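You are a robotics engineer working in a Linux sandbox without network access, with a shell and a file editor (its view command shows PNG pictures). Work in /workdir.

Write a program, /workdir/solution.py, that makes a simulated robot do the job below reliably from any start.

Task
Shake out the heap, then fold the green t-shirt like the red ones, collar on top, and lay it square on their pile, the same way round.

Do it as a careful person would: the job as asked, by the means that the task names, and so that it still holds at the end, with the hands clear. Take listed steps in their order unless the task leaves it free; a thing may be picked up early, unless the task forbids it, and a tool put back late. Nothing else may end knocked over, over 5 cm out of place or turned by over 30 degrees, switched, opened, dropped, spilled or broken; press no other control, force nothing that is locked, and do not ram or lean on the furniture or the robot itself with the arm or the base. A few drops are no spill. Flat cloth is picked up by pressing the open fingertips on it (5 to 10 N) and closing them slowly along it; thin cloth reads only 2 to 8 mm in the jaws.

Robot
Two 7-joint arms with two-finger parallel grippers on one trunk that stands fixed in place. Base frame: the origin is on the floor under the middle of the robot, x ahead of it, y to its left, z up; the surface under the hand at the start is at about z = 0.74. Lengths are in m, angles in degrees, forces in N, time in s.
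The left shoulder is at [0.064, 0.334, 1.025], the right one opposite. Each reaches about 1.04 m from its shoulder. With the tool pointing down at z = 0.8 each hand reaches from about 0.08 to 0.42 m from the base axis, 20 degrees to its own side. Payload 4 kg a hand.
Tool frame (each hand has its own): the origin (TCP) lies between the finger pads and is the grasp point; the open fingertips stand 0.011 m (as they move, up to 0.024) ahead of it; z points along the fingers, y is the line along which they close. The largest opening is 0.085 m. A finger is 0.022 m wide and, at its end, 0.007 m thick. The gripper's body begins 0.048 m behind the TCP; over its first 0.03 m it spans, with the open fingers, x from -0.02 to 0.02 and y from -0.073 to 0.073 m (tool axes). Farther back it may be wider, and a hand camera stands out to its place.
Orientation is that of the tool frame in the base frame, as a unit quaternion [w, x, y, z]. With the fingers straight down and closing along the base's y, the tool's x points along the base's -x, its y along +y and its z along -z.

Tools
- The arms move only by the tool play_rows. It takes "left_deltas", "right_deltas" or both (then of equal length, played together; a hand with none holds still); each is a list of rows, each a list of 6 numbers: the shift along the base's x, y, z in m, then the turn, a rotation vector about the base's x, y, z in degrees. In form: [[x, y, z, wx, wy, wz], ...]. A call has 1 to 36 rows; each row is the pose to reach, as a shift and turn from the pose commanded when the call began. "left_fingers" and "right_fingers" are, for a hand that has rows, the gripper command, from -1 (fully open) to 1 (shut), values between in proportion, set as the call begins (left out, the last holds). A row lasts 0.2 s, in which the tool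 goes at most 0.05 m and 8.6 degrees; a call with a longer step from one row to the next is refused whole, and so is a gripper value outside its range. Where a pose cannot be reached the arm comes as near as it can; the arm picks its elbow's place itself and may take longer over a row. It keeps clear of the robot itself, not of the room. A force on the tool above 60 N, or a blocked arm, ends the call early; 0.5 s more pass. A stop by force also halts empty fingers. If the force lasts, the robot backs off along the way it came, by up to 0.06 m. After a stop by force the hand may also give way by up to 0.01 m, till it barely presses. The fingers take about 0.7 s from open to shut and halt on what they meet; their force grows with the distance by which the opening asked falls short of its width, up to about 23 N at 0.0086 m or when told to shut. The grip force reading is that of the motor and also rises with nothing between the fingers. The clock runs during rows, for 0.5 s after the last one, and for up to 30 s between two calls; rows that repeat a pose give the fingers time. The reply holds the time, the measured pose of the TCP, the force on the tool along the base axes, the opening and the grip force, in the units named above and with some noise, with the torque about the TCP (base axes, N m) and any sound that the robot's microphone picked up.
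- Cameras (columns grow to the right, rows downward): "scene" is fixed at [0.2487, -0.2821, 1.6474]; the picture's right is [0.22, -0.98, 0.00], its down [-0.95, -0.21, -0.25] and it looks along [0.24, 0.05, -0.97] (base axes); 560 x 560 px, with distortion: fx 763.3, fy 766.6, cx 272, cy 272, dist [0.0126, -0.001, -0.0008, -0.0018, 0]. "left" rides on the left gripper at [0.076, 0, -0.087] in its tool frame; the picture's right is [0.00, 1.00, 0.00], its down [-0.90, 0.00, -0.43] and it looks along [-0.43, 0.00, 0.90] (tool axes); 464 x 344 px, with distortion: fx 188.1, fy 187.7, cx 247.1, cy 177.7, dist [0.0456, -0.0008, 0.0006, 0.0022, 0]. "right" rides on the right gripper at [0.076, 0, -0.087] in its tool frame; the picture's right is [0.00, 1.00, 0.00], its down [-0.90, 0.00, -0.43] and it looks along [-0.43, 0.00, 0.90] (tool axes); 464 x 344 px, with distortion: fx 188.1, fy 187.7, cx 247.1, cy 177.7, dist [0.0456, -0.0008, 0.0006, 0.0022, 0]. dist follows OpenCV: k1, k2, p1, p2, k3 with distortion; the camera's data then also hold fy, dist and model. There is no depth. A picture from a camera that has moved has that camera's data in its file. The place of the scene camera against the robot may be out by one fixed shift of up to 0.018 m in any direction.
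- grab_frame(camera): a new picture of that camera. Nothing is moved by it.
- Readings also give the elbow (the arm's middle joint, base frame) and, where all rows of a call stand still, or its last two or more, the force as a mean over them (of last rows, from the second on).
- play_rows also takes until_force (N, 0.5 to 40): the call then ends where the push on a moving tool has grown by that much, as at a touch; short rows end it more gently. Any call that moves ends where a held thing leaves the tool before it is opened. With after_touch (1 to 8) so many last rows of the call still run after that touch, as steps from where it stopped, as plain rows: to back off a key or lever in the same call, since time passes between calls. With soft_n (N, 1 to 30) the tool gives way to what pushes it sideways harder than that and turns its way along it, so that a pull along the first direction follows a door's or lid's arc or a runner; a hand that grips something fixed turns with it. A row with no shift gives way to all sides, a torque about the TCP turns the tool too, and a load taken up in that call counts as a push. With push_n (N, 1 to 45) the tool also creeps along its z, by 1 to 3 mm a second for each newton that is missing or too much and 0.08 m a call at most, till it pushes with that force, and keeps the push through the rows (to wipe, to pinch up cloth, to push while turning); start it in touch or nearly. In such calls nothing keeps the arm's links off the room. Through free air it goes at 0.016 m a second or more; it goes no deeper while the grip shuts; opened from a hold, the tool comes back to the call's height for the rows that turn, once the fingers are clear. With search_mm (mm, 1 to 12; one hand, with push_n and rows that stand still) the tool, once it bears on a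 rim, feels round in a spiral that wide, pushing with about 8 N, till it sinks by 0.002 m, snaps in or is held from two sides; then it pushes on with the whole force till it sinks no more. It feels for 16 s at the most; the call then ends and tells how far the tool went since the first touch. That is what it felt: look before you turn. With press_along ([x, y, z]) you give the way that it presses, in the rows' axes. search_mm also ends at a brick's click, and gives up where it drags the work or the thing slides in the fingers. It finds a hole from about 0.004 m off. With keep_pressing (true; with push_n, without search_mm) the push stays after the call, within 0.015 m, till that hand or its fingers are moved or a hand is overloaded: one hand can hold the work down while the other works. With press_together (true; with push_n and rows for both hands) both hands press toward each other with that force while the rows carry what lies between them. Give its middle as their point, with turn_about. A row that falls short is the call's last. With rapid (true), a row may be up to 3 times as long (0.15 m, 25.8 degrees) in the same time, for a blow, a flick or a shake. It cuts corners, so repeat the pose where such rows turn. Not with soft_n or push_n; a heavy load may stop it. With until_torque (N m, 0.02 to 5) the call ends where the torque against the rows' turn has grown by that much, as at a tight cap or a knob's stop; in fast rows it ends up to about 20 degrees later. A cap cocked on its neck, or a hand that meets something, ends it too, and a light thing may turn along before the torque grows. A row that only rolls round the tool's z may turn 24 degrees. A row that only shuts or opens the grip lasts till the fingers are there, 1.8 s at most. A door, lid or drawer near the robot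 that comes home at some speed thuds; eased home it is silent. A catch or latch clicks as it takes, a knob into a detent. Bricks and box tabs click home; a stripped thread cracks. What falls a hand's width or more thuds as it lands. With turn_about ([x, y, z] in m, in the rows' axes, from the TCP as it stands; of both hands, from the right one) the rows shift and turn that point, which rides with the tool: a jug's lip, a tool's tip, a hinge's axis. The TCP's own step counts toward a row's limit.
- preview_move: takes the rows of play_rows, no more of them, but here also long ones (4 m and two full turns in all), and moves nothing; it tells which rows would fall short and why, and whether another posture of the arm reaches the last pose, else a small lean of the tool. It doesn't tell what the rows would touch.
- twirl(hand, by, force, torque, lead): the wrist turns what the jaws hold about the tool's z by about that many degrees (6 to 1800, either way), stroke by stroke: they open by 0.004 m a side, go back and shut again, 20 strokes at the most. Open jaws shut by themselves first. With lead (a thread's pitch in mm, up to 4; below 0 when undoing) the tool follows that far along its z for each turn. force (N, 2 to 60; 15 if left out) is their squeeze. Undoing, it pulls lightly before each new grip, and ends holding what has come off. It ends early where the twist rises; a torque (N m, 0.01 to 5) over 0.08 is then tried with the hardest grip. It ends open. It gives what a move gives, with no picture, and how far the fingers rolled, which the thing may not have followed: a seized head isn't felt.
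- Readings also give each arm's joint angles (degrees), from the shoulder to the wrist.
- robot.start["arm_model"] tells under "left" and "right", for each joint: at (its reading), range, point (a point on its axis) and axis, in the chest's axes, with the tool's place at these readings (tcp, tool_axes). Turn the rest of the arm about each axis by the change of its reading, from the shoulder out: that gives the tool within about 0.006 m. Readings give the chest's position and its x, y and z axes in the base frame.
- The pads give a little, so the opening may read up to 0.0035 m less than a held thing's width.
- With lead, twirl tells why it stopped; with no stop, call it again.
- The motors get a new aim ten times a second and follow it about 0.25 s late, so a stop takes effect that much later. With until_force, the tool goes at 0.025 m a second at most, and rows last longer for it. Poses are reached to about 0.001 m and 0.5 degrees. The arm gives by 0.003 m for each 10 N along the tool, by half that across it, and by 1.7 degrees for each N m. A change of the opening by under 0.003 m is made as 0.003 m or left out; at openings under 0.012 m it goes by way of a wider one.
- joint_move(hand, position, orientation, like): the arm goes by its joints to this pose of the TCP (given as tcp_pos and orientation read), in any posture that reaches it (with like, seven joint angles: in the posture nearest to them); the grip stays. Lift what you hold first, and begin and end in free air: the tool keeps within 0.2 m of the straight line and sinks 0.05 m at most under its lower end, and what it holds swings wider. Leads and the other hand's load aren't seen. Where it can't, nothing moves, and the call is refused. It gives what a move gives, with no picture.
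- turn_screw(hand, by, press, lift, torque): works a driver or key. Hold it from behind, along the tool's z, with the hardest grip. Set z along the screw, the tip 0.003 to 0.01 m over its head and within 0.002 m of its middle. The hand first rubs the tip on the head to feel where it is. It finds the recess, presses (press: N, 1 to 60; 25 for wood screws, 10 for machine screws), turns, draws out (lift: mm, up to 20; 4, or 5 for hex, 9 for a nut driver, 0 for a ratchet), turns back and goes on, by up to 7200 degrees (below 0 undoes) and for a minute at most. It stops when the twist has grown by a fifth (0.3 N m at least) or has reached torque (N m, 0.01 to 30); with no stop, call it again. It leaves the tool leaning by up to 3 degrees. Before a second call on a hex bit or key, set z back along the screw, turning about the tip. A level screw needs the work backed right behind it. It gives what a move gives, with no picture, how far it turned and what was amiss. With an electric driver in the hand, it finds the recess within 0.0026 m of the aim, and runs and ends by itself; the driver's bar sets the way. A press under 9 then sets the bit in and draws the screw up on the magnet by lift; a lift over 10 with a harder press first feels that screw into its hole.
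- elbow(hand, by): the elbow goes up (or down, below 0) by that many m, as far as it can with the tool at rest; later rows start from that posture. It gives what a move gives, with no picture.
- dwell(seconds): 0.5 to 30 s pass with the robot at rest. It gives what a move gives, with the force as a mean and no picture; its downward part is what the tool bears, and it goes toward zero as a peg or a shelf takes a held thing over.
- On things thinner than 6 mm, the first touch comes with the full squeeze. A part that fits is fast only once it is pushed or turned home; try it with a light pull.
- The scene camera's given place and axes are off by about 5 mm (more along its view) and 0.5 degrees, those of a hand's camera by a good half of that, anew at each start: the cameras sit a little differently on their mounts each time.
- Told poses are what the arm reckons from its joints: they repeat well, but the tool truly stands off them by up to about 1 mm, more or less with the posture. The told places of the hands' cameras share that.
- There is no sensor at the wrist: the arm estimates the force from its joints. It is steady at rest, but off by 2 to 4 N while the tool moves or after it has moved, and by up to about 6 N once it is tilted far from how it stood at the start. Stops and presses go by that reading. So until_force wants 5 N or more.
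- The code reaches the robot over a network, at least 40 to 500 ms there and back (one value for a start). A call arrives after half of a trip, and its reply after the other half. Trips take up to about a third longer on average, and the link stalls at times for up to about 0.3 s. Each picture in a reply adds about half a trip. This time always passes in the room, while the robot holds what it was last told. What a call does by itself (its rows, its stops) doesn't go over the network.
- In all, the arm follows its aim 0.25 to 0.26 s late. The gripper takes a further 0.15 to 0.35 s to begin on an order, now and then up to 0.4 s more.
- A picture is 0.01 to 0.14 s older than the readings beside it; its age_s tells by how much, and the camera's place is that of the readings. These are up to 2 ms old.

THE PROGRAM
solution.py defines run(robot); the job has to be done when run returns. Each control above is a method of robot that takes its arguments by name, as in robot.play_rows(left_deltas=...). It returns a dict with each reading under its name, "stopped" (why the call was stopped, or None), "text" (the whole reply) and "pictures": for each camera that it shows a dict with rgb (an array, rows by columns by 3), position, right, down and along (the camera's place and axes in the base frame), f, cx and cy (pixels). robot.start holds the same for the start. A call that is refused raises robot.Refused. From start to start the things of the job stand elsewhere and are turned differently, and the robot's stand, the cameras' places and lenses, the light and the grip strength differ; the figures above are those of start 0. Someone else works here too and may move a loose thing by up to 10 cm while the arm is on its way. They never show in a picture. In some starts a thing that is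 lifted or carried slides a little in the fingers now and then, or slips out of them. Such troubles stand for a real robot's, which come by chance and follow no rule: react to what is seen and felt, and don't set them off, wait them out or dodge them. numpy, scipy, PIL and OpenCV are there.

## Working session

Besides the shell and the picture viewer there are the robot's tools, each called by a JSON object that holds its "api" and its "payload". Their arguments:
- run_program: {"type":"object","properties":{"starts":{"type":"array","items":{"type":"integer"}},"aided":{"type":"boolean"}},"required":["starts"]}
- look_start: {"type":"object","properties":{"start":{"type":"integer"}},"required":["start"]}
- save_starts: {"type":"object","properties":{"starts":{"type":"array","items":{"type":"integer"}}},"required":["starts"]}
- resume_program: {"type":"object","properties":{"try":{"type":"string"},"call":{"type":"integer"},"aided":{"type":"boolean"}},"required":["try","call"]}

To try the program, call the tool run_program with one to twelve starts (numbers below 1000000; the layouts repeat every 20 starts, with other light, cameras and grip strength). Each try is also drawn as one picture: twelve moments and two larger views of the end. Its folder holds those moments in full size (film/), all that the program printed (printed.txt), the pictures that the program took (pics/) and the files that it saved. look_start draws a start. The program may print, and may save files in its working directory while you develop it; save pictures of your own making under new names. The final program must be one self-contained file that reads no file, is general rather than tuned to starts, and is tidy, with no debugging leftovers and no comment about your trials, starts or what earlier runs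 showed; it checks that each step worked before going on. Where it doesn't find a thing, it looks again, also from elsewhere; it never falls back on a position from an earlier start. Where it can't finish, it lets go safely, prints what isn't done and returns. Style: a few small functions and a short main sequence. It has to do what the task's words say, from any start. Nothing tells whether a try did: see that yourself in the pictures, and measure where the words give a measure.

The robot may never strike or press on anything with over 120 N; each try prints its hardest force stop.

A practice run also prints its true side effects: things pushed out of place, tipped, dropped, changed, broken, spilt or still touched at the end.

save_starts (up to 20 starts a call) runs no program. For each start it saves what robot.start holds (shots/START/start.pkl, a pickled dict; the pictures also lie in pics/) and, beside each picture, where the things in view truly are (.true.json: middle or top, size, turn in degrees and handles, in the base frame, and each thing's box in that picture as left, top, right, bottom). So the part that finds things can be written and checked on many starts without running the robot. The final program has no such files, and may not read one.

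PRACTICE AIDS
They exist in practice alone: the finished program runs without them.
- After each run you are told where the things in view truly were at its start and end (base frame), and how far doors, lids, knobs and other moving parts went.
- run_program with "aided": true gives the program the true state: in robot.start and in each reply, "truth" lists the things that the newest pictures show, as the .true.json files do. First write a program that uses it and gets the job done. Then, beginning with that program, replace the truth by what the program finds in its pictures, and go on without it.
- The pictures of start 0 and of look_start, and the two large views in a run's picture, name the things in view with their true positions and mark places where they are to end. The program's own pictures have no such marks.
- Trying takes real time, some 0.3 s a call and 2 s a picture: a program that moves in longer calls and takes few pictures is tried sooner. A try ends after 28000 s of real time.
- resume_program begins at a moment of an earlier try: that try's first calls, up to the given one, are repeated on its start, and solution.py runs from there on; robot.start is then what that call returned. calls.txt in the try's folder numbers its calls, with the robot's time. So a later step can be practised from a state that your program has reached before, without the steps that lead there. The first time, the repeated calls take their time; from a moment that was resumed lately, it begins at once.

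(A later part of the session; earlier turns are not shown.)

{"api": "run_program", "payload": {"starts": [0,1,2,3,4,5,6,7,8,9,10,11], "aided": true}}

```text
start 0: the program ran to its end; ended at 164 s after 74 calls; force stops 0; side effects: none; picture: runs/015_start0/film.png
truly, at the start (base frame, m): green t-shirt middle [0.492, -0.402, 0.77], its own corners (two of the hem, then the upper outer ends) [[0.562, -0.394, 0.742], [0.507, -0.401, 0.741], [0.455, -0.301, 0.741], [0.551, -0.478, 0.741]], the middle of its top edge [0.405, -0.376, 0.744], 20% lying open; folded red t-shirt middle [0.497, -0.013, 0.771], turned -83.0 degrees; folded red t-shirt middle [0.509, -0.004, 0.75], turned -86.0 degrees
truly, at the end (base frame, m): green t-shirt middle [0.551, -0.402, 0.748], its own corners (two of the hem, then the upper outer ends) [[0.322, -0.335, 0.746], [0.363, -0.519, 0.752], [0.657, -0.436, 0.741], [0.632, -0.356, 0.744]], the middle of its top edge [0.741, -0.379, 0.744], 59% lying open; folded red t-shirt middle [0.497, -0.013, 0.771], turned -83.0 degrees; shirt basket middle [0.823, 0.018, 0.782], turned -97.0 degrees; folded red t-shirt middle [0.509, -0.004, 0.75], turned -86.0 degrees
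truly, parts that move: red mailer right inner wall turns from 90 (shut) to 0 (open) degrees: 0 at the start, 0 to 0 on the way, 0 at the end; red mailer right wall top turns from 90 (shut) to 0 (open) degrees: 0 at the start, 0 to 0 on the way, 0 at the end

start 1: the program ran to its end; ended at 207 s after 98 calls; force stops 0; side effects: none; picture: runs/015_start1/film.png
truly, at the start (base frame, m): green t-shirt middle [0.491, -0.403, 0.77], its own corners (two of the hem, then the upper outer ends) [[0.562, -0.395, 0.742], [0.507, -0.401, 0.741], [0.455, -0.301, 0.741], [0.551, -0.478, 0.741]], the middle of its top edge [0.405, -0.376, 0.744], 20% lying open; folded red t-shirt middle [0.429, 0.011, 0.771], turned -70.0 degrees; folded red t-shirt middle [0.437, 0.021, 0.75], turned -73.0 degrees; address label middle [0.408, 0.26, 0.815], turned -90.0 degrees; label feeder middle [0.451, 0.26, 0.777], turned -90.0 degrees
truly, at the end (base frame, m): green t-shirt middle [0.38, 0.019, 0.783], its own corners (two of the hem, then the upper outer ends) [[0.427, 0.096, 0.786], [0.327, -0.045, 0.777], [0.361, -0.153, 0.744], [0.45, 0.116, 0.784]], the middle of its top edge [0.447, 0.001, 0.784], 37% lying open; folded red t-shirt middle [0.429, 0.011, 0.771], turned -70.0 degrees; folded red t-shirt middle [0.437, 0.021, 0.75], turned -73.0 degrees; address label middle [0.408, 0.26, 0.815], turned -90.0 degrees; label feeder middle [0.451, 0.26, 0.777], turned -90.0 degrees
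truly, parts that move: red mailer right inner wall turns from 90 (shut) to 0 (open) degrees: 0 at the start, 0 to 0 on the way, 0 at the end; red mailer right wall top turns from 90 (shut) to 0 (open) degrees: 0 at the start, 0 to 0 on the way, 0 at the end; red mailer right lid wing turns from 90 (shut) to 0 (open) degrees: 0 at the start, 0 to 0 on the way, 0 at the end

start 2: the program ran to its end; ended at 108 s after 53 calls; force stops 0; side effects: none; picture: runs/015_start2/film.png
truly, at the start (base frame, m): green t-shirt middle [0.559, -0.327, 0.77], its own corners (two of the hem, then the upper outer ends) [[0.488, -0.335, 0.742], [0.543, -0.329, 0.741], [0.595, -0.429, 0.741], [0.499, -0.252, 0.741]], the middle of its top edge [0.645, -0.354, 0.744], 20% lying open; folded red t-shirt middle [0.489, 0.053, 0.771], turned -90.0 degrees; folded red t-shirt middle [0.499, 0.055, 0.75], turned -93.0 degrees; address label middle [0.458, 0.31, 0.815], turned -90.0 degrees; label feeder middle [0.501, 0.31, 0.777], turned -90.0 degrees; shirt basket middle [0.844, 0.08, 0.782], turned -83.0 degrees
truly, at the end (base frame, m): green t-shirt middle [0.558, -0.363, 0.749], its own corners (two of the hem, then the upper outer ends) [[0.323, -0.283, 0.742], [0.482, -0.539, 0.742], [0.634, -0.385, 0.741], [0.579, -0.191, 0.743]], the middle of its top edge [0.741, -0.371, 0.744], 64% lying open; folded red t-shirt middle [0.489, 0.053, 0.771], turned -90.0 degrees; folded red t-shirt middle [0.499, 0.055, 0.75], turned -93.0 degrees; label feeder middle [0.501, 0.31, 0.777], turned -90.0 degrees

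start 3: the program ran to its end; ended at 117 s after 55 calls; force stops 0; side effects: none; picture: runs/015_start3/film.png
truly, at the start (base frame, m): green t-shirt middle [0.491, -0.303, 0.77], its own corners (two of the hem, then the upper outer ends) [[0.562, -0.295, 0.742], [0.507, -0.301, 0.741], [0.455, -0.201, 0.741], [0.551, -0.378, 0.741]], the middle of its top edge [0.405, -0.276, 0.744], 20% lying open; folded red t-shirt middle [0.46, 0.074, 0.771], turned -97.0 degrees; folded red t-shirt middle [0.47, 0.071, 0.75], turned -99.0 degrees
truly, at the end (base frame, m): green t-shirt middle [0.545, -0.388, 0.746], its own corners (two of the hem, then the upper outer ends) [[0.317, -0.286, 0.742], [0.355, -0.543, 0.742], [0.66, -0.397, 0.741], [0.602, -0.244, 0.741]], the middle of its top edge [0.741, -0.368, 0.742], 75% lying open; shirt basket middle [0.792, 0.06, 0.782], turned -81.0 degrees; folded red t-shirt middle [0.46, 0.074, 0.771], turned -97.0 degrees; folded red t-shirt middle [0.47, 0.071, 0.75], turned -99.0 degrees

start 4: the program ran to its end; ended at 161 s after 80 calls; force stops 0; side effects: none; picture: runs/015_start4/film.png
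truly, at the start (base frame, m): green t-shirt middle [0.609, -0.427, 0.77], its own corners (two of the hem, then the upper outer ends) [[0.538, -0.435, 0.742], [0.593, -0.429, 0.741], [0.645, -0.529, 0.741], [0.549, -0.352, 0.741]], the middle of its top edge [0.695, -0.454, 0.744], 20% lying open; folded red t-shirt middle [0.58, -0.047, 0.771], turned -62.0 degrees; folded red t-shirt middle [0.586, -0.043, 0.75], turned -64.0 degrees; address label middle [0.508, 0.21, 0.815], turned -90.0 degrees; label feeder middle [0.551, 0.21, 0.777], turned -90.0 degrees
truly, at the end (base frame, m): green t-shirt middle [0.583, -0.046, 0.795], its own corners (two of the hem, then the upper outer ends) [[0.603, 0.069, 0.783], [0.672, -0.14, 0.779], [0.648, -0.024, 0.788], [0.628, -0.005, 0.783]], the middle of its top edge [0.691, 0.006, 0.774], 33% lying open; folded red t-shirt middle [0.579, -0.047, 0.771], turned -62.0 degrees; folded red t-shirt middle [0.586, -0.043, 0.75], turned -64.0 degrees; address label middle [0.508, 0.21, 0.815], turned -90.0 degrees; label feeder middle [0.551, 0.21, 0.777], turned -90.0 degrees
truly, parts that move: red mailer right inner wall turns from 90 (shut) to 0 (open) degrees: 0 at the start, 0 to 0 on the way, 0 at the end; red mailer right wall top turns from 90 (shut) to 0 (open) degrees: 0 at the start, 0 to 0 on the way, 0 at the end; red mailer right front ear turns from 90 (shut) to 0 (open) degrees: -0 at the start, -0 to -0 on the way, -0 at the end; red mailer right outer wall turns from 90 (shut) to 0 (open) degrees: -0 at the start, -0 to -0 on the way, -0 at the end

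start 5: the program ran to its end; ended at 115 s after 58 calls; force stops 0; side effects: none; picture: runs/015_start5/film.png
truly, at the start (base frame, m): green t-shirt middle [0.559, -0.277, 0.77], its own corners (two of the hem, then the upper outer ends) [[0.488, -0.285, 0.742], [0.543, -0.279, 0.741], [0.595, -0.379, 0.741], [0.499, -0.202, 0.741]], the middle of its top edge [0.645, -0.304, 0.744], 20% lying open; folded red t-shirt middle [0.485, 0.101, 0.771], turned -75.0 degrees; folded red t-shirt middle [0.495, 0.113, 0.75], turned -78.0 degrees; address label middle [0.458, 0.36, 0.815], turned -90.0 degrees
truly, at the end (base frame, m): green t-shirt middle [0.569, -0.373, 0.749], its own corners (two of the hem, then the upper outer ends) [[0.317, -0.301, 0.742], [0.495, -0.554, 0.743], [0.664, -0.417, 0.743], [0.6, -0.227, 0.741]], the middle of its top edge [0.749, -0.389, 0.742], 63% lying open; folded red t-shirt middle [0.485, 0.101, 0.771], turned -75.0 degrees; folded red t-shirt middle [0.495, 0.113, 0.75], turned -78.0 degrees

start 6: the program ran to its end; ended at 175 s after 73 calls; force stops 0; side effects: none; picture: runs/015_start6/film.png
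truly, at the start (base frame, m): green t-shirt middle [0.609, -0.277, 0.77], its own corners (two of the hem, then the upper outer ends) [[0.538, -0.285, 0.742], [0.593, -0.279, 0.741], [0.645, -0.379, 0.741], [0.549, -0.202, 0.741]], the middle of its top edge [0.695, -0.304, 0.744], 20% lying open; folded red t-shirt middle [0.493, 0.029, 0.771], turned -65.0 degrees; folded red t-shirt middle [0.5, 0.035, 0.75], turned -68.0 degrees
truly, at the end (base frame, m): green t-shirt middle [0.547, -0.402, 0.747], its own corners (two of the hem, then the upper outer ends) [[0.327, -0.311, 0.742], [0.338, -0.485, 0.742], [0.67, -0.406, 0.741], [0.658, -0.403, 0.755]], the middle of its top edge [0.735, -0.377, 0.742], 59% lying open; folded red t-shirt middle [0.493, 0.029, 0.771], turned -65.0 degrees; folded red t-shirt middle [0.5, 0.035, 0.75], turned -68.0 degrees

start 7: the program ran to its end; ended at 229 s after 116 calls; force stops 0; side effects: none; picture: runs/015_start7/film.png
truly, at the start (base frame, m): green t-shirt middle [0.491, -0.403, 0.77], its own corners (two of the hem, then the upper outer ends) [[0.562, -0.395, 0.742], [0.507, -0.401, 0.741], [0.455, -0.301, 0.741], [0.551, -0.478, 0.741]], the middle of its top edge [0.405, -0.376, 0.744], 20% lying open; folded red t-shirt middle [0.408, 0.059, 0.771], turned -96.0 degrees; address label middle [0.408, 0.26, 0.815], turned -90.0 degrees; label feeder middle [0.451, 0.26, 0.777], turned -90.0 degrees
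truly, at the end (base frame, m): green t-shirt middle [0.404, 0.064, 0.789], its own corners (two of the hem, then the upper outer ends) [[0.438, 0.131, 0.784], [0.41, -0.002, 0.783], [0.467, -0.029, 0.793], [0.453, 0.1, 0.786]], the middle of its top edge [0.434, 0.051, 0.783], 34% lying open; folded red t-shirt middle [0.408, 0.059, 0.771], turned -96.0 degrees; folded red t-shirt middle [0.418, 0.056, 0.75], turned -98.0 degrees; address label middle [0.408, 0.26, 0.815], turned -90.0 degrees; label feeder middle [0.451, 0.26, 0.777], turned -90.0 degrees
truly, parts that move: red mailer right inner wall turns from 90 (shut) to 0 (open) degrees: 0 at the start, 0 to 0 on the way, 0 at the end; red mailer right wall top turns from 90 (shut) to 0 (open) degrees: 0 at the start, 0 to 0 on the way, 0 at the end; red mailer right outer wall turns from 90 (shut) to 0 (open) degrees: -0 at the start, -0 to -0 on the way, -0 at the end

start 8: the program ran to its end; ended at 173 s after 81 calls; force stops 0; side effects: none; picture: runs/015_start8/film.png
truly, at the start (base frame, m): green t-shirt middle [0.492, -0.302, 0.77], its own corners (two of the hem, then the upper outer ends) [[0.562, -0.294, 0.742], [0.507, -0.301, 0.741], [0.455, -0.201, 0.741], [0.551, -0.378, 0.741]], the middle of its top edge [0.405, -0.276, 0.744], 20% lying open; folded red t-shirt middle [0.435, 0.06, 0.771], turned -100.0 degrees; folded red t-shirt middle [0.445, 0.057, 0.75], turned -102.0 degrees; address label middle [0.408, 0.36, 0.815], turned -90.0 degrees
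truly, at the end (base frame, m): green t-shirt middle [0.551, -0.37, 0.749], its own corners (two of the hem, then the upper outer ends) [[0.32, -0.302, 0.742], [0.483, -0.558, 0.747], [0.646, -0.387, 0.741], [0.549, -0.235, 0.743]], the middle of its top edge [0.734, -0.361, 0.742], 63% lying open; folded red t-shirt middle [0.435, 0.06, 0.771], turned -100.0 degrees; folded red t-shirt middle [0.445, 0.057, 0.75], turned -102.0 degrees; address label middle [0.408, 0.36, 0.815], turned -90.0 degrees; label feeder middle [0.451, 0.36, 0.777], turned -90.0 degrees

start 9: the program ran to its end; ended at 160 s after 64 calls; force stops 0; side effects: none; picture: runs/015_start9/film.png
truly, at the start (base frame, m): green t-shirt middle [0.509, -0.377, 0.77], its own corners (two of the hem, then the upper outer ends) [[0.438, -0.385, 0.742], [0.493, -0.379, 0.741], [0.545, -0.479, 0.741], [0.449, -0.302, 0.741]], the middle of its top edge [0.595, -0.404, 0.744], 20% lying open; folded red t-shirt middle [0.377, -0.014, 0.771], turned -65.0 degrees; folded red t-shirt middle [0.385, -0.008, 0.75], turned -68.0 degrees; shirt basket middle [0.801, -0.035, 0.782], turned -76.0 degrees; label feeder middle [0.451, 0.26, 0.777], turned -90.0 degrees
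truly, at the end (base frame, m): green t-shirt middle [0.546, -0.398, 0.747], its own corners (two of the hem, then the upper outer ends) [[0.319, -0.306, 0.742], [0.342, -0.483, 0.742], [0.668, -0.392, 0.741], [0.653, -0.373, 0.744]], the middle of its top edge [0.737, -0.37, 0.742], 63% lying open; shirt basket middle [0.801, -0.035, 0.782], turned -76.0 degrees; folded red t-shirt middle [0.377, -0.014, 0.771], turned -65.0 degrees; folded red t-shirt middle [0.385, -0.008, 0.75], turned -68.0 degrees
truly, parts that move: red mailer right inner wall turns from 90 (shut) to 0 (open) degrees: 0 at the start, 0 to 0 on the way, 0 at the end; red mailer right wall top turns from 90 (shut) to 0 (open) degrees: 0 at the start, 0 to 0 on the way, 0 at the end

start 10: the program ran to its end; ended at 311 s after 126 calls; force stops 0; side effects: none; picture: runs/015_start10/film.png
truly, at the start (base frame, m): green t-shirt middle [0.509, -0.377, 0.77], its own corners (two of the hem, then the upper outer ends) [[0.438, -0.385, 0.742], [0.493, -0.379, 0.741], [0.545, -0.479, 0.741], [0.449, -0.302, 0.741]], the middle of its top edge [0.595, -0.404, 0.744], 20% lying open; folded red t-shirt middle [0.465, -0.105, 0.771], turned -99.0 degrees; folded red t-shirt middle [0.475, -0.108, 0.75], turned -102.0 degrees; address label middle [0.408, 0.26, 0.815], turned -90.0 degrees; label feeder middle [0.451, 0.26, 0.777], turned -90.0 degrees
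truly, at the end (base frame, m): green t-shirt middle [0.465, -0.113, 0.791], its own corners (two of the hem, then the upper outer ends) [[0.533, -0.223, 0.769], [0.554, -0.009, 0.779], [0.529, -0.081, 0.792], [0.521, -0.153, 0.792]], the middle of its top edge [0.577, -0.141, 0.783], 34% lying open; folded red t-shirt middle [0.475, -0.108, 0.75], turned -102.0 degrees; address label middle [0.408, 0.26, 0.815], turned -90.0 degrees
truly, parts that move: red mailer right inner wall turns from 90 (shut) to 0 (open) degrees: 0 at the start, 0 to 0 on the way, 0 at the end; red mailer right wall top turns from 90 (shut) to 0 (open) degrees: 0 at the start, 0 to 0 on the way, 0 at the end

start 11: the program ran to its end; ended at 189 s after 96 calls; force stops 0; side effects: none; picture: runs/015_start11/film.png
truly, at the start (base frame, m): green t-shirt middle [0.492, -0.402, 0.77], its own corners (two of the hem, then the upper outer ends) [[0.562, -0.394, 0.742], [0.507, -0.401, 0.741], [0.455, -0.301, 0.741], [0.551, -0.478, 0.741]], the middle of its top edge [0.405, -0.376, 0.744], 20% lying open; folded red t-shirt middle [0.419, -0.084, 0.771], turned -69.0 degrees; folded red t-shirt middle [0.427, -0.076, 0.75], turned -72.0 degrees; address label middle [0.408, 0.26, 0.815], turned -90.0 degrees; label feeder middle [0.451, 0.26, 0.777], turned -90.0 degrees; shirt basket middle [0.83, 0.048, 0.782], turned -91.0 degrees
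truly, at the end (base frame, m): green t-shirt middle [0.552, -0.363, 0.75], its own corners (two of the hem, then the upper outer ends) [[0.48, -0.534, 0.742], [0.303, -0.292, 0.749], [0.568, -0.206, 0.742], [0.636, -0.38, 0.741]], the middle of its top edge [0.741, -0.358, 0.744], 66% lying open; label feeder middle [0.451, 0.26, 0.777], turned -90.0 degrees; folded red t-shirt middle [0.419, -0.084, 0.771], turned -69.0 degrees; folded red t-shirt middle [0.427, -0.076, 0.75], turned -72.0 degrees
truly, parts that move: red mailer right inner wall turns from 90 (shut) to 0 (open) degrees: 0 at the start, 0 to 0 on the way, 0 at the end; red mailer right wall top turns from 90 (shut) to 0 (open) degrees: 0 at the start, 0 to 0 on the way, 0 at the end
```

```bash
cd /workdir; for n in 0 1 2 3 4 5 6 7 8 9 10 11; do echo == $n; grep "^fit\|^strip\|^edge\|^bundle\|MISHAP\|^end\|  move" runs/015_start$n/log.txt | cut -c1-170; done; python dev/tv.py 0.62 015 0,1,2,3,4,5 survey end
```

```text
== 0
fit m0.16 o0.03 a0.026 top 0.01 hem 0.00 up 0 spreads 0 [ 0.312 -0.427] 56
strip 0.42252580101274156
MISHAP the shirt's loose end is out of reach
fit m0.21 o0.10 a0.045 top 0.73 hem 0.00 up 0 spreads 0 [ 0.397 -0.557] 350
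strip 0.45160123099573923
fit m0.53 o0.02 a0.099 top 0.00 hem 0.93 up 0 spreads 0 [ 0.752 -0.501] 175
fit m0.70 o0.01 a0.132 top 0.92 hem 0.94 up 1 spreads 1 [ 0.747 -0.364] 191
  move ['left', 'right'] speed 1.0 miss 0.013 None [[71.5, 55.9, 15.0, 50.3, -20.5, 58.0, 23.2], [-5.1, 52.8, -17.8, 54.1, 14.5, 75.1, -89.2]] 
edge 1 [0.105 0.106 0.091 0.093 0.094 0.093 0.09  0.098]
edge -1 [0.158 0.187 0.189 0.158 0.157 0.156 0.156 0.154]
  move ['left', 'right'] speed 2.2 miss 0.021 None [[70.5, 55.4, 12.7, 52.3, -16.7, 58.7, 21.1], [3.8, 52.3, 3.4, 58.2, -2.6, 69.6, -80.5]] 
  move ['left', 'right'] speed 1.0 miss 0.019 None [[70.5, 55.8, 12.7, 51.6, -16.7, 59.0, 21.0], [3.3, 52.6, 3.3, 58.0, -3.0, 69.5, -80.5]] 
  move ['left', 'right'] speed 1.0 miss 0.065 None [[58.5, 66.3, -24.4, 46.5, 22.9, 57.4, 3.4], [4.8, 55.3, 5.1, 61.7, -4.6, 62.7, -80.0]] 
MISHAP end an arm fell short
== 1
fit m0.16 o0.02 a0.026 top 0.01 hem 0.00 up 0 spreads 0 [ 0.319 -0.423] 55
strip 0.433851177573087
fit m0.55 o0.01 a0.100 top 0.00 hem 0.97 up 0 spreads 0 [ 0.752 -0.497] 177
fit m0.70 o0.00 a0.128 top 0.75 hem 0.84 up 1 spreads 1 [ 0.752 -0.376] 188
  move ['left', 'right'] speed 1.0 miss 0.013 None [[64.7, 55.5, -1.8, 47.9, -3.8, 61.4, 17.6], [-8.5, 52.4, -25.7, 55.9, 20.6, 76.0, -4.7]] 
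edge 1 [0.077 0.08  0.08  0.082 0.084 0.101 0.131 0.121]
edge -1 [0.162 0.198 0.201 0.162 0.159 0.157 0.155 0.152]
edge 1 [0.074 0.073 0.07  0.07  0.068 0.085 0.109 0.118]
edge -1 [0.095 0.099 0.102 0.105 0.109 0.116 0.144 0.148]
strip [ 0.521 -0.39 ] 17.10272979736328 [0.395 0.255]
bundle [ 0.478 -0.43 ] 8.841814994812012 [0.222 0.268]
end t=206.7 real=1716 | l [0.403, 0.024, 0.299, 170.0, -0.0, 0.0] gap 0.0448 F [0.0, 1.0, 1.8] | r [0.421, -0.548, 0.301, 150.0, -0.0, 0.0] gap 0.0456 F [-1.9, 1.2, -1.5]
== 2
fit m0.16 o0.02 a0.026 top 0.01 hem 0.00 up 0 spreads 0 [ 0.731 -0.295] 237
strip 0.4508830543148871
fit m0.58 o0.01 a0.102 top 0.00 hem 0.96 up 0 spreads 0 [ 0.751 -0.505] 175
fit m0.71 o0.00 a0.130 top 0.91 hem 0.93 up 1 spreads 1 [ 0.745 -0.361] 190
edge 1 [0.078 0.079 0.07  0.054 0.099 0.118 0.067 0.   ]
edge -1 [0.161 0.202 0.203 0.161 0.158 0.156 0.154 0.155]
MISHAP end the cloth is not in the fingers
== 3
fit m0.15 o0.01 a0.025 top 0.10 hem 0.00 up 0 spreads 0 [ 0.649 -0.364] 206
strip 0.41895374061802815
fit m0.54 o0.02 a0.103 top 0.00 hem 0.96 up 0 spreads 0 [ 0.743 -0.499] 177
fit m0.69 o0.01 a0.129 top 0.92 hem 0.95 up 1 spreads 1 [ 0.752 -0.36 ] 190
edge 1 [0.122 0.116 0.116 0.113 0.114 0.113 0.119 0.121]
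edge -1 [0.168 0.187 0.181 0.159 0.158 0.156 0.155 0.154]
  move ['left', 'right'] speed 2.2 miss 0.014 None [[69.4, 56.6, 11.0, 49.6, -15.0, 61.4, 20.8], [3.5, 53.0, 1.6, 57.1, -1.6, 69.6, -81.9]] 
  move ['left', 'right'] speed 1.0 miss 0.012 None [[69.4, 56.8, 11.0, 49.4, -15.1, 61.2, 20.7], [3.3, 52.8, 1.6, 57.3, -1.7, 69.7, -81.9]] 
  move ['left', 'right'] speed 0.8 miss 0.086 None [[70.0, 57.5, 12.7, 49.7, -17.0, 60.5, 21.7], [1.3, 54.9, -3.2, 59.0, 2.5, 66.0, -84.3]] 
MISHAP end an arm fell short
== 4
fit m0.16 o0.03 a0.027 top 0.10 hem 0.00 up 0 spreads 0 [ 0.452 -0.37 ] 27
strip 0.4366947951276397
fit m0.56 o0.01 a0.098 top 0.00 hem 0.91 up 0 spreads 0 [ 0.761 -0.498] 174
fit m0.68 o0.00 a0.127 top 0.83 hem 0.86 up 1 spreads 1 [ 0.75  -0.376] 189
edge 1 [0.088 0.09  0.091 0.09  0.089 0.091 0.119 0.113]
edge -1 [0.162 0.181 0.177 0.158 0.157 0.157 0.157 0.157]
edge 1 [0.088 0.085 0.081 0.076 0.071 0.067 0.096 0.091]
edge -1 [0.088 0.093 0.092 0.096 0.101 0.12  0.153 0.146]
strip [ 0.525 -0.404] 13.091893196105957 [0.4   0.237]
end t=160.8 real=1511 | l [0.542, -0.027, 0.299, 170.0, 3.0, -2.0] gap 0.0351 F [0.3, 0.4, 0.4] | r [0.42, -0.549, 0.299, 150.0, -0.0, -0.0] gap 0.0357 F [-0.3, -0.4, 0.3
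== 5
fit m0.16 o0.01 a0.028 top 0.00 hem 0.00 up 0 spreads 0 [ 0.235 -0.391] 368
strip 0.4127037837900356
fit m0.47 o0.04 a0.091 top 0.00 hem 0.97 up 0 spreads 0 [ 0.783 -0.476] 172
fit m0.71 o0.01 a0.130 top 0.88 hem 0.96 up 1 spreads 1 [ 0.753 -0.369] 190
edge 1 [0.083 0.08  0.069 0.046 0.1   0.121 0.067 0.   ]
edge -1 [0.163 0.186 0.187 0.16  0.159 0.157 0.155 0.15 ]
MISHAP end the cloth is not in the fingers
== 6
fit m0.17 o0.01 a0.028 top 0.00 hem 0.00 up 0 spreads 0 [ 0.285 -0.376] 365
strip 0.47199306983455797
fit m0.54 o0.01 a0.093 top 0.95 hem 0.00 up 0 spreads 0 [ 0.406 -0.623] 34
fit m0.54 o0.01 a0.103 top 0.00 hem 0.93 up 0 spreads 0 [ 0.759 -0.503] 178
fit m0.74 o0.01 a0.132 top 0.97 hem 0.94 up 1 spreads 1 [ 0.753 -0.366] 191
edge 1 [0.096 0.089 0.088 0.087 0.087 0.087 0.088 0.092]
edge -1 [0.17  0.198 0.208 0.16  0.158 0.156 0.154 0.154]
  move ['left', 'right'] speed 2.2 miss 0.023 None [[58.5, 56.5, -17.2, 51.8, 12.3, 57.9, 8.2], [6.8, 53.6, 12.3, 56.1, -10.3, 71.3, -76.8]] 
  move ['left', 'right'] speed 1.0 miss 0.024 None [[58.2, 56.2, -17.4, 52.3, 12.2, 57.3, 8.3], [6.6, 53.1, 12.1, 57.2, -10.4, 70.5, -76.6]] 
  move ['left', 'right'] speed 1.0 miss 0.062 None [[49.5, 72.8, -55.4, 48.1, 55.5, 63.5, -7.7], [7.4, 56.4, 12.4, 60.3, -11.6, 64.2, -76.5]] 
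MISHAP end an arm fell short
== 7
fit m0.16 o0.03 a0.027 top 0.01 hem 0.00 up 0 spreads 0 [ 0.32  -0.431] 56
strip 0.33602401804930354
MISHAP the shirt's loose end is out of reach
fit m0.27 o0.01 a0.064 top 0.56 hem 0.00 up 0 spreads 0 [ 0.615 -0.706] 170
strip 0.4597728882729926
fit m0.56 o0.00 a0.104 top 0.00 hem 0.95 up 0 spreads 0 [ 0.753 -0.507] 175
fit m0.72 o0.00 a0.129 top 0.93 hem 0.95 up 1 spreads 1 [ 0.75  -0.372] 190
edge 1 [0.093 0.094 0.093 0.092 0.091 0.089 0.096 0.112]
edge -1 [0.162 0.182 0.184 0.158 0.158 0.158 0.158 0.157]
edge 1 [0.091 0.09  0.086 0.083 0.079 0.074 0.081 0.098]
edge -1 [0.096 0.096 0.097 0.102 0.105 0.111 0.151 0.132]
strip [ 0.525 -0.401] 9.865806579589844 [0.406 0.229]
bundle [ 0.472 -0.427] 11.09372329711914 [0.224 0.297]
end t=228.6 real=1820 | l [0.39, 0.062, 0.3, 170.0, -0.0, -0.0] gap 0.0450 F [2.6, 1.8, 1.1] | r [0.42, -0.55, 0.299, 150.0, -0.0, -0.0] gap 0.0453 F [-0.5, 0.1, -1.3]
== 8
fit m0.16 o0.02 a0.027 top 0.00 hem 0.00 up 0 spreads 0 [ 0.322 -0.331] 56
strip 0.44913729166589067
MISHAP the shirt's loose end is out of reach
fit m0.28 o0.10 a0.055 top 0.68 hem 0.00 up 0 spreads 0 [ 0.416 -0.639] 351
strip 0.4578992826310252
  move ['left', 'right'] speed 1.0 miss 0.014 None [[56.5, 32.0, 2.1, 49.1, -2.3, 63.8, 20.5], [-55.7, 28.4, -20.7, 44.0, 11.7, 99.2, -15.5]] 
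fit m0.53 o0.01 a0.090 top 0.93 hem 0.00 up 0 spreads 0 [ 0.429 -0.639] 38
fit m0.53 o0.04 a0.106 top 0.00 hem 0.81 up 1 spreads 0 [ 0.76  -0.509] 177
fit m0.64 o0.02 a0.129 top 0.91 hem 0.85 up 1 spreads 1 [ 0.745 -0.358] 192
edge 1 [0.093 0.093 0.077 0.055 0.109 0.139 0.09  0.001]
edge -1 [0.129 0.174 0.176 0.161 0.158 0.157 0.155 0.152]
MISHAP end the cloth is not in the fingers
== 9
fit m0.16 o0.02 a0.026 top 0.00 hem 0.00 up 0 spreads 0 [ 0.681 -0.35 ] 235
strip 0.4547351532762809
fit m0.57 o0.01 a0.103 top 0.00 hem 0.93 up 0 spreads 0 [ 0.753 -0.508] 175
fit m0.73 o0.01 a0.131 top 0.96 hem 0.98 up 1 spreads 1 [ 0.747 -0.363] 191
edge 1 [0.115 0.108 0.104 0.103 0.1   0.098 0.099 0.098]
edge -1 [0.181 0.191 0.176 0.158 0.157 0.155 0.155 0.155]
  move ['left', 'right'] speed 2.2 miss 0.016 None [[64.2, 55.6, -3.9, 51.8, -0.6, 57.4, 13.8], [3.0, 52.4, 1.8, 58.0, -1.7, 69.9, -81.7]] 
  move ['left', 'right'] speed 1.0 miss 0.045 None [[49.6, 71.9, -57.9, 47.9, 57.2, 66.6, -9.6], [3.2, 55.3, 0.9, 61.8, -0.9, 62.6, -83.0]] 
MISHAP end an arm fell short
== 10
fit m0.16 o0.02 a0.027 top 0.00 hem 0.00 up 0 spreads 0 [ 0.683 -0.347] 237
strip 0.3204229685868167
MISHAP the shirt's loose end is out of reach
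fit m0.25 o0.04 a0.050 top 0.59 hem 0.00 up 0 spreads 0 [ 0.379 -0.668] -4
strip 0.3743028708938846
MISHAP the shirt's loose end is out of reach
fit m0.27 o0.02 a0.051 top 0.88 hem 0.00 up 0 spreads 0 [ 0.382 -0.712] 352
strip 0.40360833015469105
  move ['left'] speed 2.2 miss 0.012 None [[55.5, 65.1, -13.1, 47.0, -5.9, 31.4, 27.2]] 
fit m0.51 o0.01 a0.098 top 0.92 hem 0.00 up 1 spreads 0 [ 0.402 -0.628] 37
fit m0.53 o0.01 a0.102 top 0.00 hem 0.97 up 0 spreads 0 [ 0.757 -0.502] 178
fit m0.73 o0.01 a0.132 top 0.93 hem 0.97 up 0 spreads 1 [ 0.749 -0.358] 191
edge 1 [0.089 0.09  0.086 0.085 0.083 0.082 0.095 0.11 ]
edge -1 [0.166 0.195 0.188 0.159 0.158 0.158 0.157 0.156]
edge 1 [0.088 0.086 0.081 0.079 0.076 0.073 0.081 0.099]
edge -1 [0.096 0.102 0.105 0.108 0.11  0.115 0.15  0.137]
strip [ 0.524 -0.383] 14.184294700622559 [0.404 0.236]
end t=308.7 real=2206 | l [0.442, -0.093, 0.299, 170.0, -0.0, -0.0] gap 0.0352 F [0.1, 0.0, -0.6] | r [0.421, -0.55, 0.299, 150.0, -0.0, 0.0] gap 0.0348 F [-0.5, 0.3, -0.
== 11
fit m0.16 o0.01 a0.026 top 0.01 hem 0.00 up 0 spreads 0 [ 0.319 -0.43 ] 56
strip 0.4161672378515207
MISHAP the shirt's loose end is out of reach
fit m0.18 o0.03 a0.043 top 0.38 hem 0.00 up 0 spreads 0 [ 0.427 -0.893] 93
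strip 0.3560913594739098
MISHAP the shirt's loose end is out of reach
fit m0.23 o0.06 a0.053 top 0.75 hem 0.00 up 0 spreads 0 [ 0.576 -0.602] 182
strip 0.3863859586229332
fit m0.40 o0.01 a0.095 top 0.25 hem 0.00 up 1 spreads 0 [ 0.397 -0.594] 39
fit m0.52 o0.03 a0.098 top 0.00 hem 0.92 up 0 spreads 0 [ 0.771 -0.497] 182
fit m0.70 o0.02 a0.132 top 0.94 hem 0.95 up 0 spreads 1 [ 0.748 -0.354] 192
edge 1 [0.083 0.086 0.086 0.062 0.079 0.114 0.082 0.022]
edge -1 [0.154 0.185 0.187 0.159 0.158 0.156 0.156 0.156]
MISHAP end the cloth is not in the fingers
```

View /tmp/a.png

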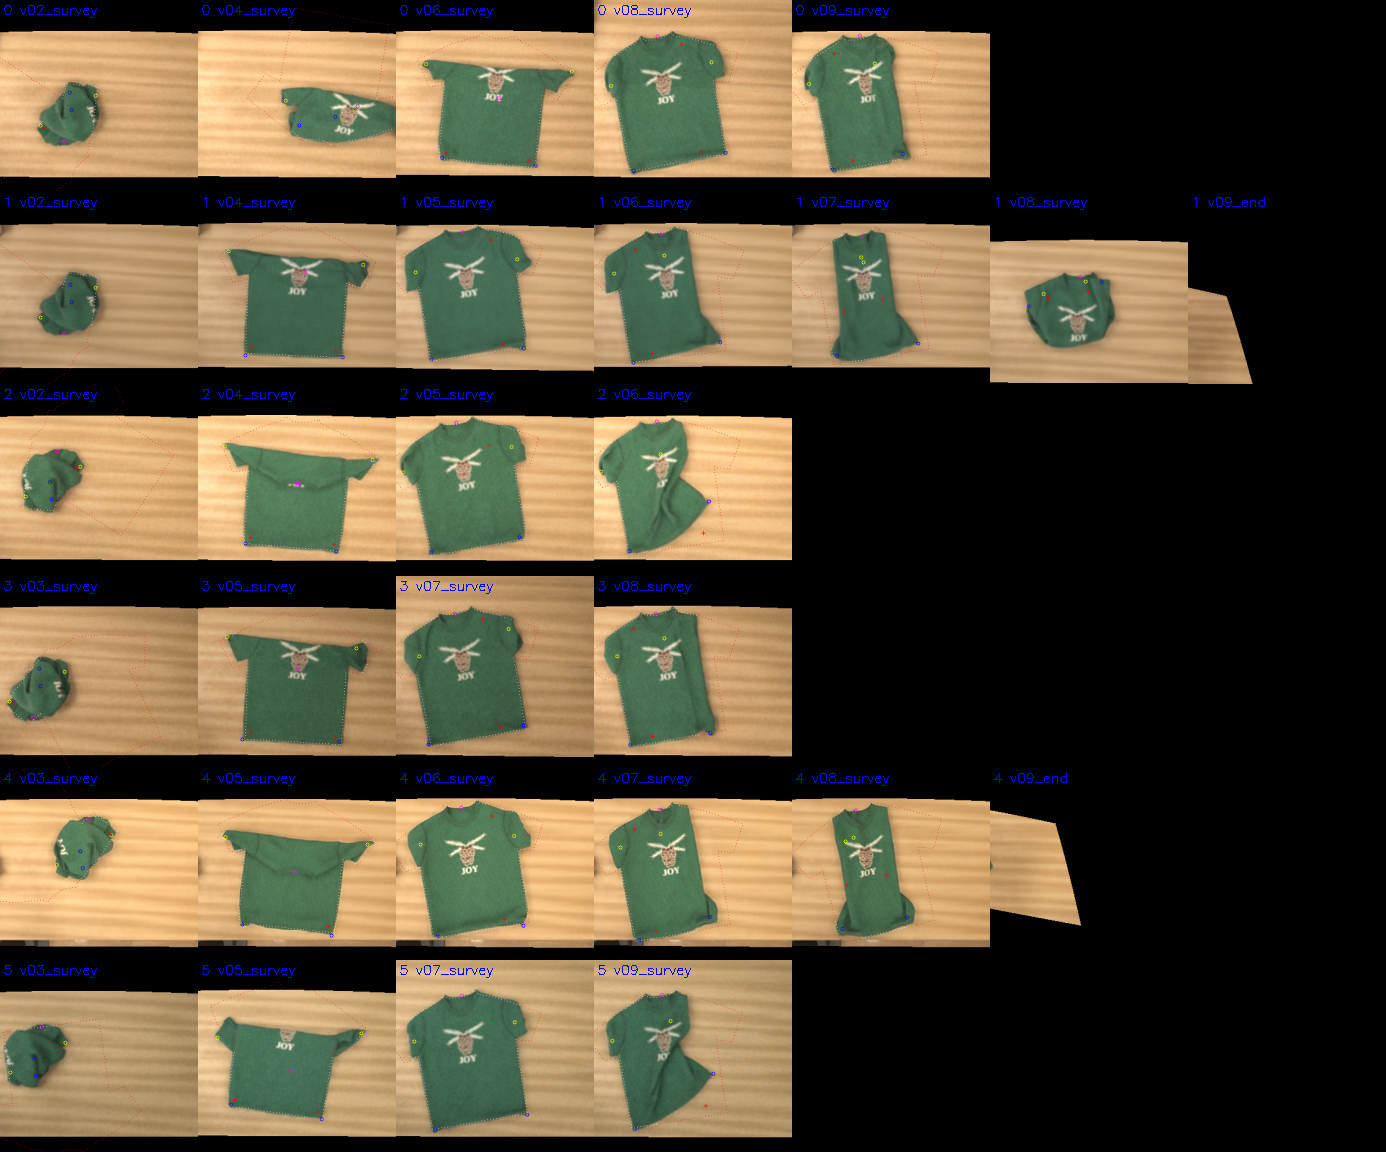

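```bash
cd /workdir; python - <<'E'
import cv2,glob,numpy as np,re
def last(n,k):
    d='runs/015_start%d'%n; L=[l for l in open(d+'/log.txt') if not l.startswith('   truth') and not l.startswith('  ')]
    out=[]
    for a,b in zip(L,L[1:]):
        if a.startswith('view') and (b.startswith('edge') or b.startswith('bundle')): out.append(d+'/'+a.split()[1])
    return out
fs=[]
for n in (0,3,6,9): fs+=last(n,0)
for n in (1,4,7,10): fs+=last(n,0)[:2]
ims=[]
for f in fs:
    m=cv2.imread(f)[150:420,310:510]; m=cv2.resize(m,None,fx=1.7,fy=1.7,interpolation=cv2.INTER_CUBIC); cv2.putText(m,f[9:],(3,14),0,0.45,(255,0,0),1); ims.append(m)
cv2.imwrite('/tmp/a.png',np.vstack([np.hstack(ims[i:i+4]) for i in range(0,12,4)]))
E
grep -h "^pressed\|^shut\|^up\|^down\|^hung\|^laid" runs/015_start4/log.txt | tail -14 | cut -c1-200; ls runs/015_start4/pics runs/015_start4/film
```

```text
shut t=69.5 real=726 | l [0.377, -0.323, 0.004, 85.0, -1.0, -11.0] gap 0.0075 F [-1.7, 0.6, 6.9] | r [0.35, -0.59, 0.003, 84.0, -0.0, 0.0] gap 0.0032 F [-1.4, 0.8, 8.1]
laid t=82.1 real=879 | l [0.332, -0.303, 0.01, 102.0, 1.0, -3.0] gap 0.0032 F [-1.1, 1.4, 0.4] | r [0.378, -0.568, 0.009, 101.0, 0.0, 0.0] gap 0.0032 F [-0.6, 0.1, 0.2]
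pressed t=93.2 real=926 | l [0.371, -0.521, 0.009, 99.0, 8.0, -46.0] gap 0.0325 F [-0.5, 1.4, 4.8] | r [0.706, -0.478, 0.002, 190.0, 0.0, -0.0] gap 0.0325 F [-2.5, 0.6, 7.7]
shut t=94.7 real=949 | l [0.373, -0.521, 0.009, 99.0, 8.0, -46.0] gap 0.0035 F [-0.3, 3.5, 6.6] | r [0.707, -0.478, 0.003, 190.0, 1.0, -0.0] gap 0.0032 F [-1.3, 0.7, 7.2]
up t=97.1 real=995 | l [0.345, -0.372, 0.131, 99.0, 3.0, -18.0] gap 0.0035 F [-1.1, 0.7, -1.6] | r [0.678, -0.317, 0.128, 190.0, -1.0, 0.0] gap 0.0032 F [-1.1, 0.5, 0.9]
down t=100.5 real=1057 | l [0.372, -0.525, 0.014, 99.0, 8.0, -46.0] gap 0.0035 F [-0.8, 2.2, 1.1] | r [0.704, -0.468, 0.009, 190.0, 0.0, -0.0] gap 0.0032 F [-0.3, 0.0, 0.8]
pressed t=114.4 real=1118 | l [0.335, -0.374, 0.004, 101.0, 3.0, -15.0] gap 0.0328 F [-1.2, 0.5, 7.3] | r [0.664, -0.3, 0.002, 190.0, 0.0, 0.0] gap 0.0325 F [-2.0, -1.3, 7.1]
shut t=120.1 real=1179 | l [0.337, -0.374, 0.005, 101.0, 3.0, -15.0] gap 0.0032 F [0.3, 0.9, 7.4] | r [0.666, -0.299, 0.003, 190.0, 0.0, 0.0] gap 0.0043 F [0.5, -1.1, 6.2]
up t=122.0 real=1198 | l [0.355, -0.495, 0.106, 101.0, 8.0, -39.0] gap 0.0032 F [-0.9, 1.6, 1.8] | r [0.687, -0.437, 0.108, 191.0, -0.0, 0.0] gap 0.0041 F [-0.8, -1.0, -0.3]
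down t=125.2 real=1230 | l [0.334, -0.368, 0.016, 101.0, 3.0, -14.0] gap 0.0032 F [1.1, 0.0, 1.3] | r [0.665, -0.308, 0.008, 190.0, -0.0, -0.0] gap 0.0043 F [-0.2, -1.4, 1.1]
pressed t=137.8 real=1278 | l [0.485, -0.347, 0.007, 103.0, 5.0, -24.0] gap 0.0365 F [-1.0, 1.4, 4.6] | r [0.514, -0.473, 0.004, 103.0, -0.0, 0.0] gap 0.0365 F [-1.1, -0.7, 6.5]
shut t=143.5 real=1352 | l [0.485, -0.349, 0.008, 103.0, 5.0, -24.0] gap 0.0061 F [-0.5, 1.1, 7.3] | r [0.514, -0.473, 0.006, 103.0, 0.0, 0.0] gap 0.0064 F [0.1, -1.3, 6.1]
hung t=146.3 real=1387 | l [0.485, -0.344, 0.292, 103.0, 9.0, -35.0] gap 0.0032 F [-0.4, 1.2, 0.7] | r [0.513, -0.474, 0.295, 103.0, -0.0, 0.0] gap 0.0061 F [-1.0, -0.4, -0.4]
laid t=154.2 real=1467 | l [0.468, -0.033, 0.058, 119.0, 6.0, -10.0] gap 0.0032 F [1.3, 2.1, 1.8] | r [0.529, -0.147, 0.057, 118.0, -5.0, 11.0] gap 0.0055 F [-0.1, 0.7, 0.6]
runs/015_start4/film:
00_0s.png
01_13s.png
02_32s.png
03_44s.png
04_62s.png
05_76s.png
06_93s.png
07_104s.png
08_122s.png
09_131s.png
10_161s.png
11_161s.png

runs/015_start4/pics:
000_left.json
000_left.png
000_right.json
000_right.png
000_scene.json
000_scene.png
004_left.json
004_left.png
006_left.json
006_left.png
008_right.json
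008_right.png
021_left.json
021_left.png
036_right.json
036_right.png
051_right.json
051_right.png
059_scene.json
059_scene.png
060_right.json
060_right.png
066_right.json
066_right.png
074_scene.json
074_scene.png
075_right.json
075_right.png
081_right.json
081_right.png
082_scene.json
082_scene.png
089_left.json
089_left.png
090_right.json
090_right.png
092_scene.json
092_scene.png
094_right.json
094_right.png
095_left.json
095_left.png
100_left.json
100_left.png
101_scene.json
101_scene.png
```

View /tmp/a.png

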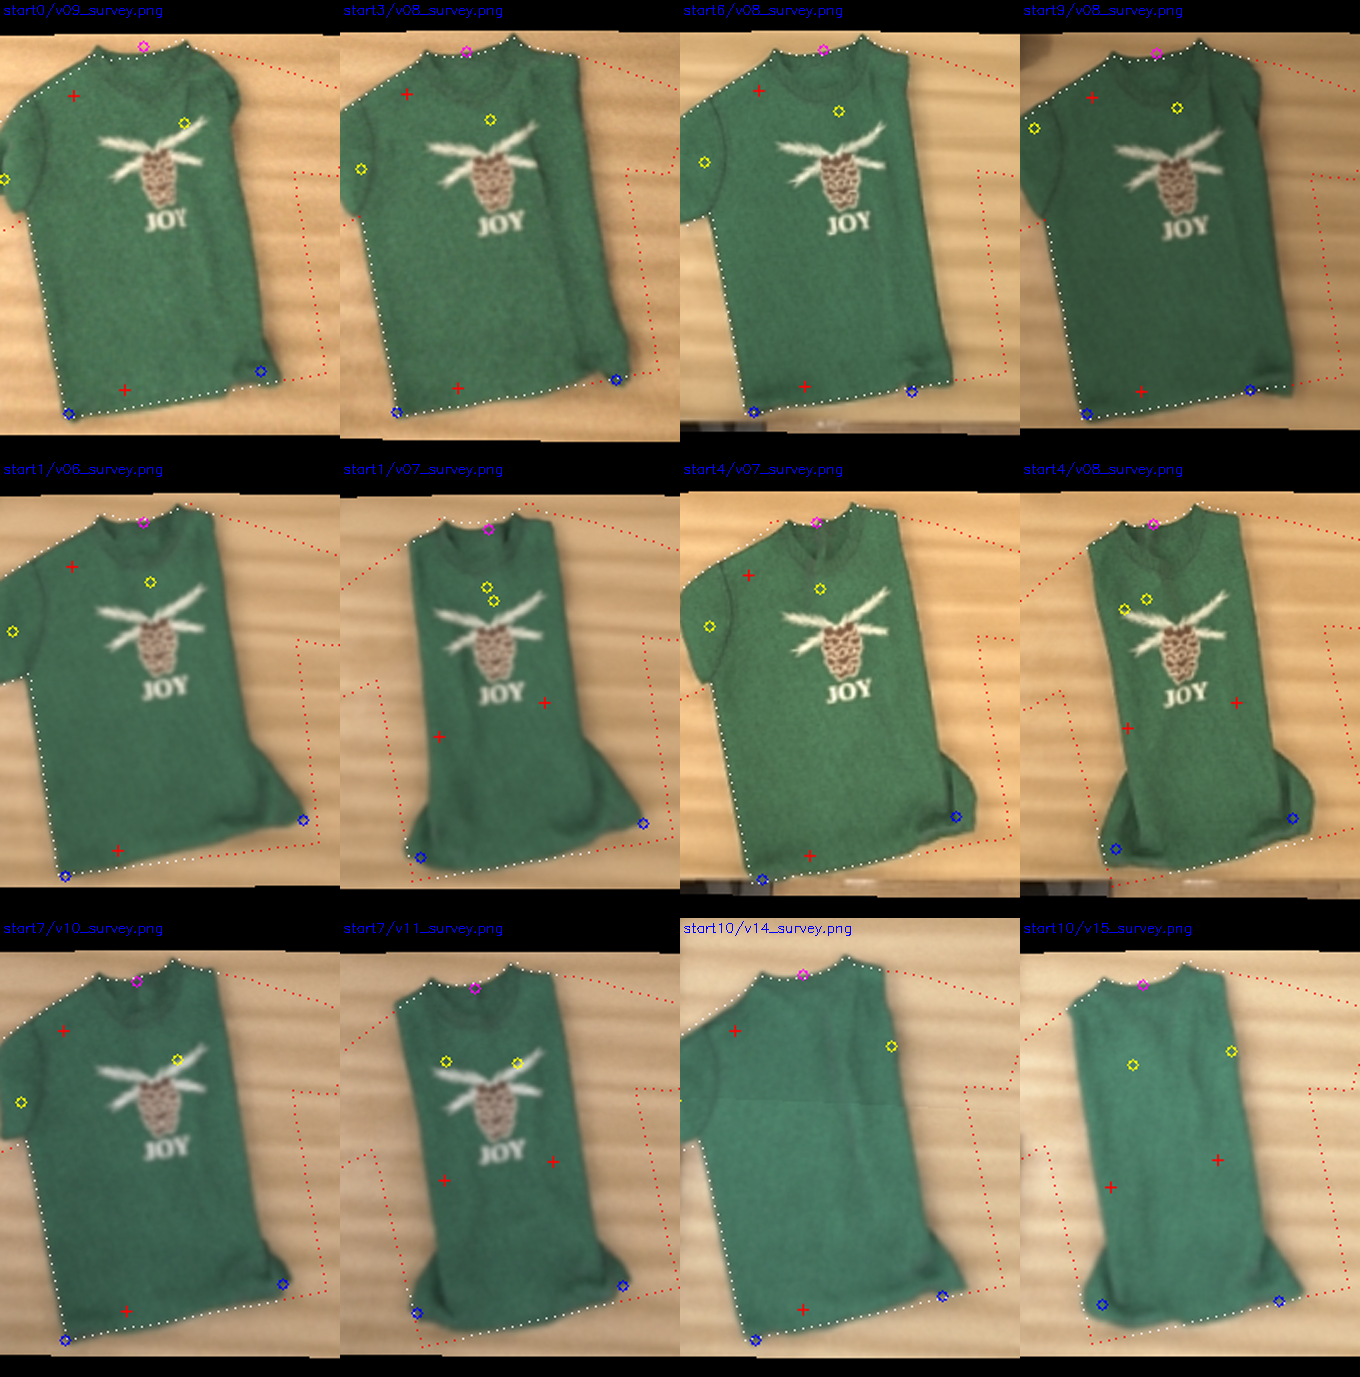

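```bash
cd /workdir; python - <<'E'
import cv2,glob,numpy as np,re
ims=[]
for n in (1,4,7,10):
    f=sorted(glob.glob('runs/015_start%d/v*_end.png'%n))[-1]; im=cv2.imread(f)
    r,g,b=im[...,2].astype(int),im[...,1].astype(int),im[...,0].astype(int); ys,xs=np.nonzero(g>1.15*r+5); cy,cx=int(np.median(ys)),int(np.median(xs))
    m=im[cy-100:cy+100,cx-100:cx+100]; m=cv2.resize(m,None,fx=1.75,fy=1.75,interpolation=cv2.INTER_CUBIC); cv2.putText(m,f[9:],(3,14),0,0.45,(255,0,0),1); ims.append(m)
row1=np.hstack(ims); ims=[]
for n in (1,4,7,10):
    f=sorted(glob.glob('runs/015_start%d/film/*.png'%n))[-1]; ims.append(cv2.resize(cv2.imread(f),(350,280),interpolation=cv2.INTER_AREA))
row2=np.hstack(ims)
ims=[cv2.resize(cv2.imread('runs/015_start4/pics/%s.png'%k),(350,350 if 'scene' in k else 350),interpolation=cv2.INTER_AREA) for k in ('059_scene','074_scene','082_scene','092_scene')]
row3=np.hstack(ims)
ims=[cv2.resize(cv2.imread('runs/015_start4/pics/%s.png'%k),(350,260),interpolation=cv2.INTER_AREA) for k in ('060_right','089_left','090_right','094_right')]
cv2.imwrite('/tmp/a.png',np.vstack([row1,row2,row3,np.hstack(ims)]))
E
```

```text
(no output)
```

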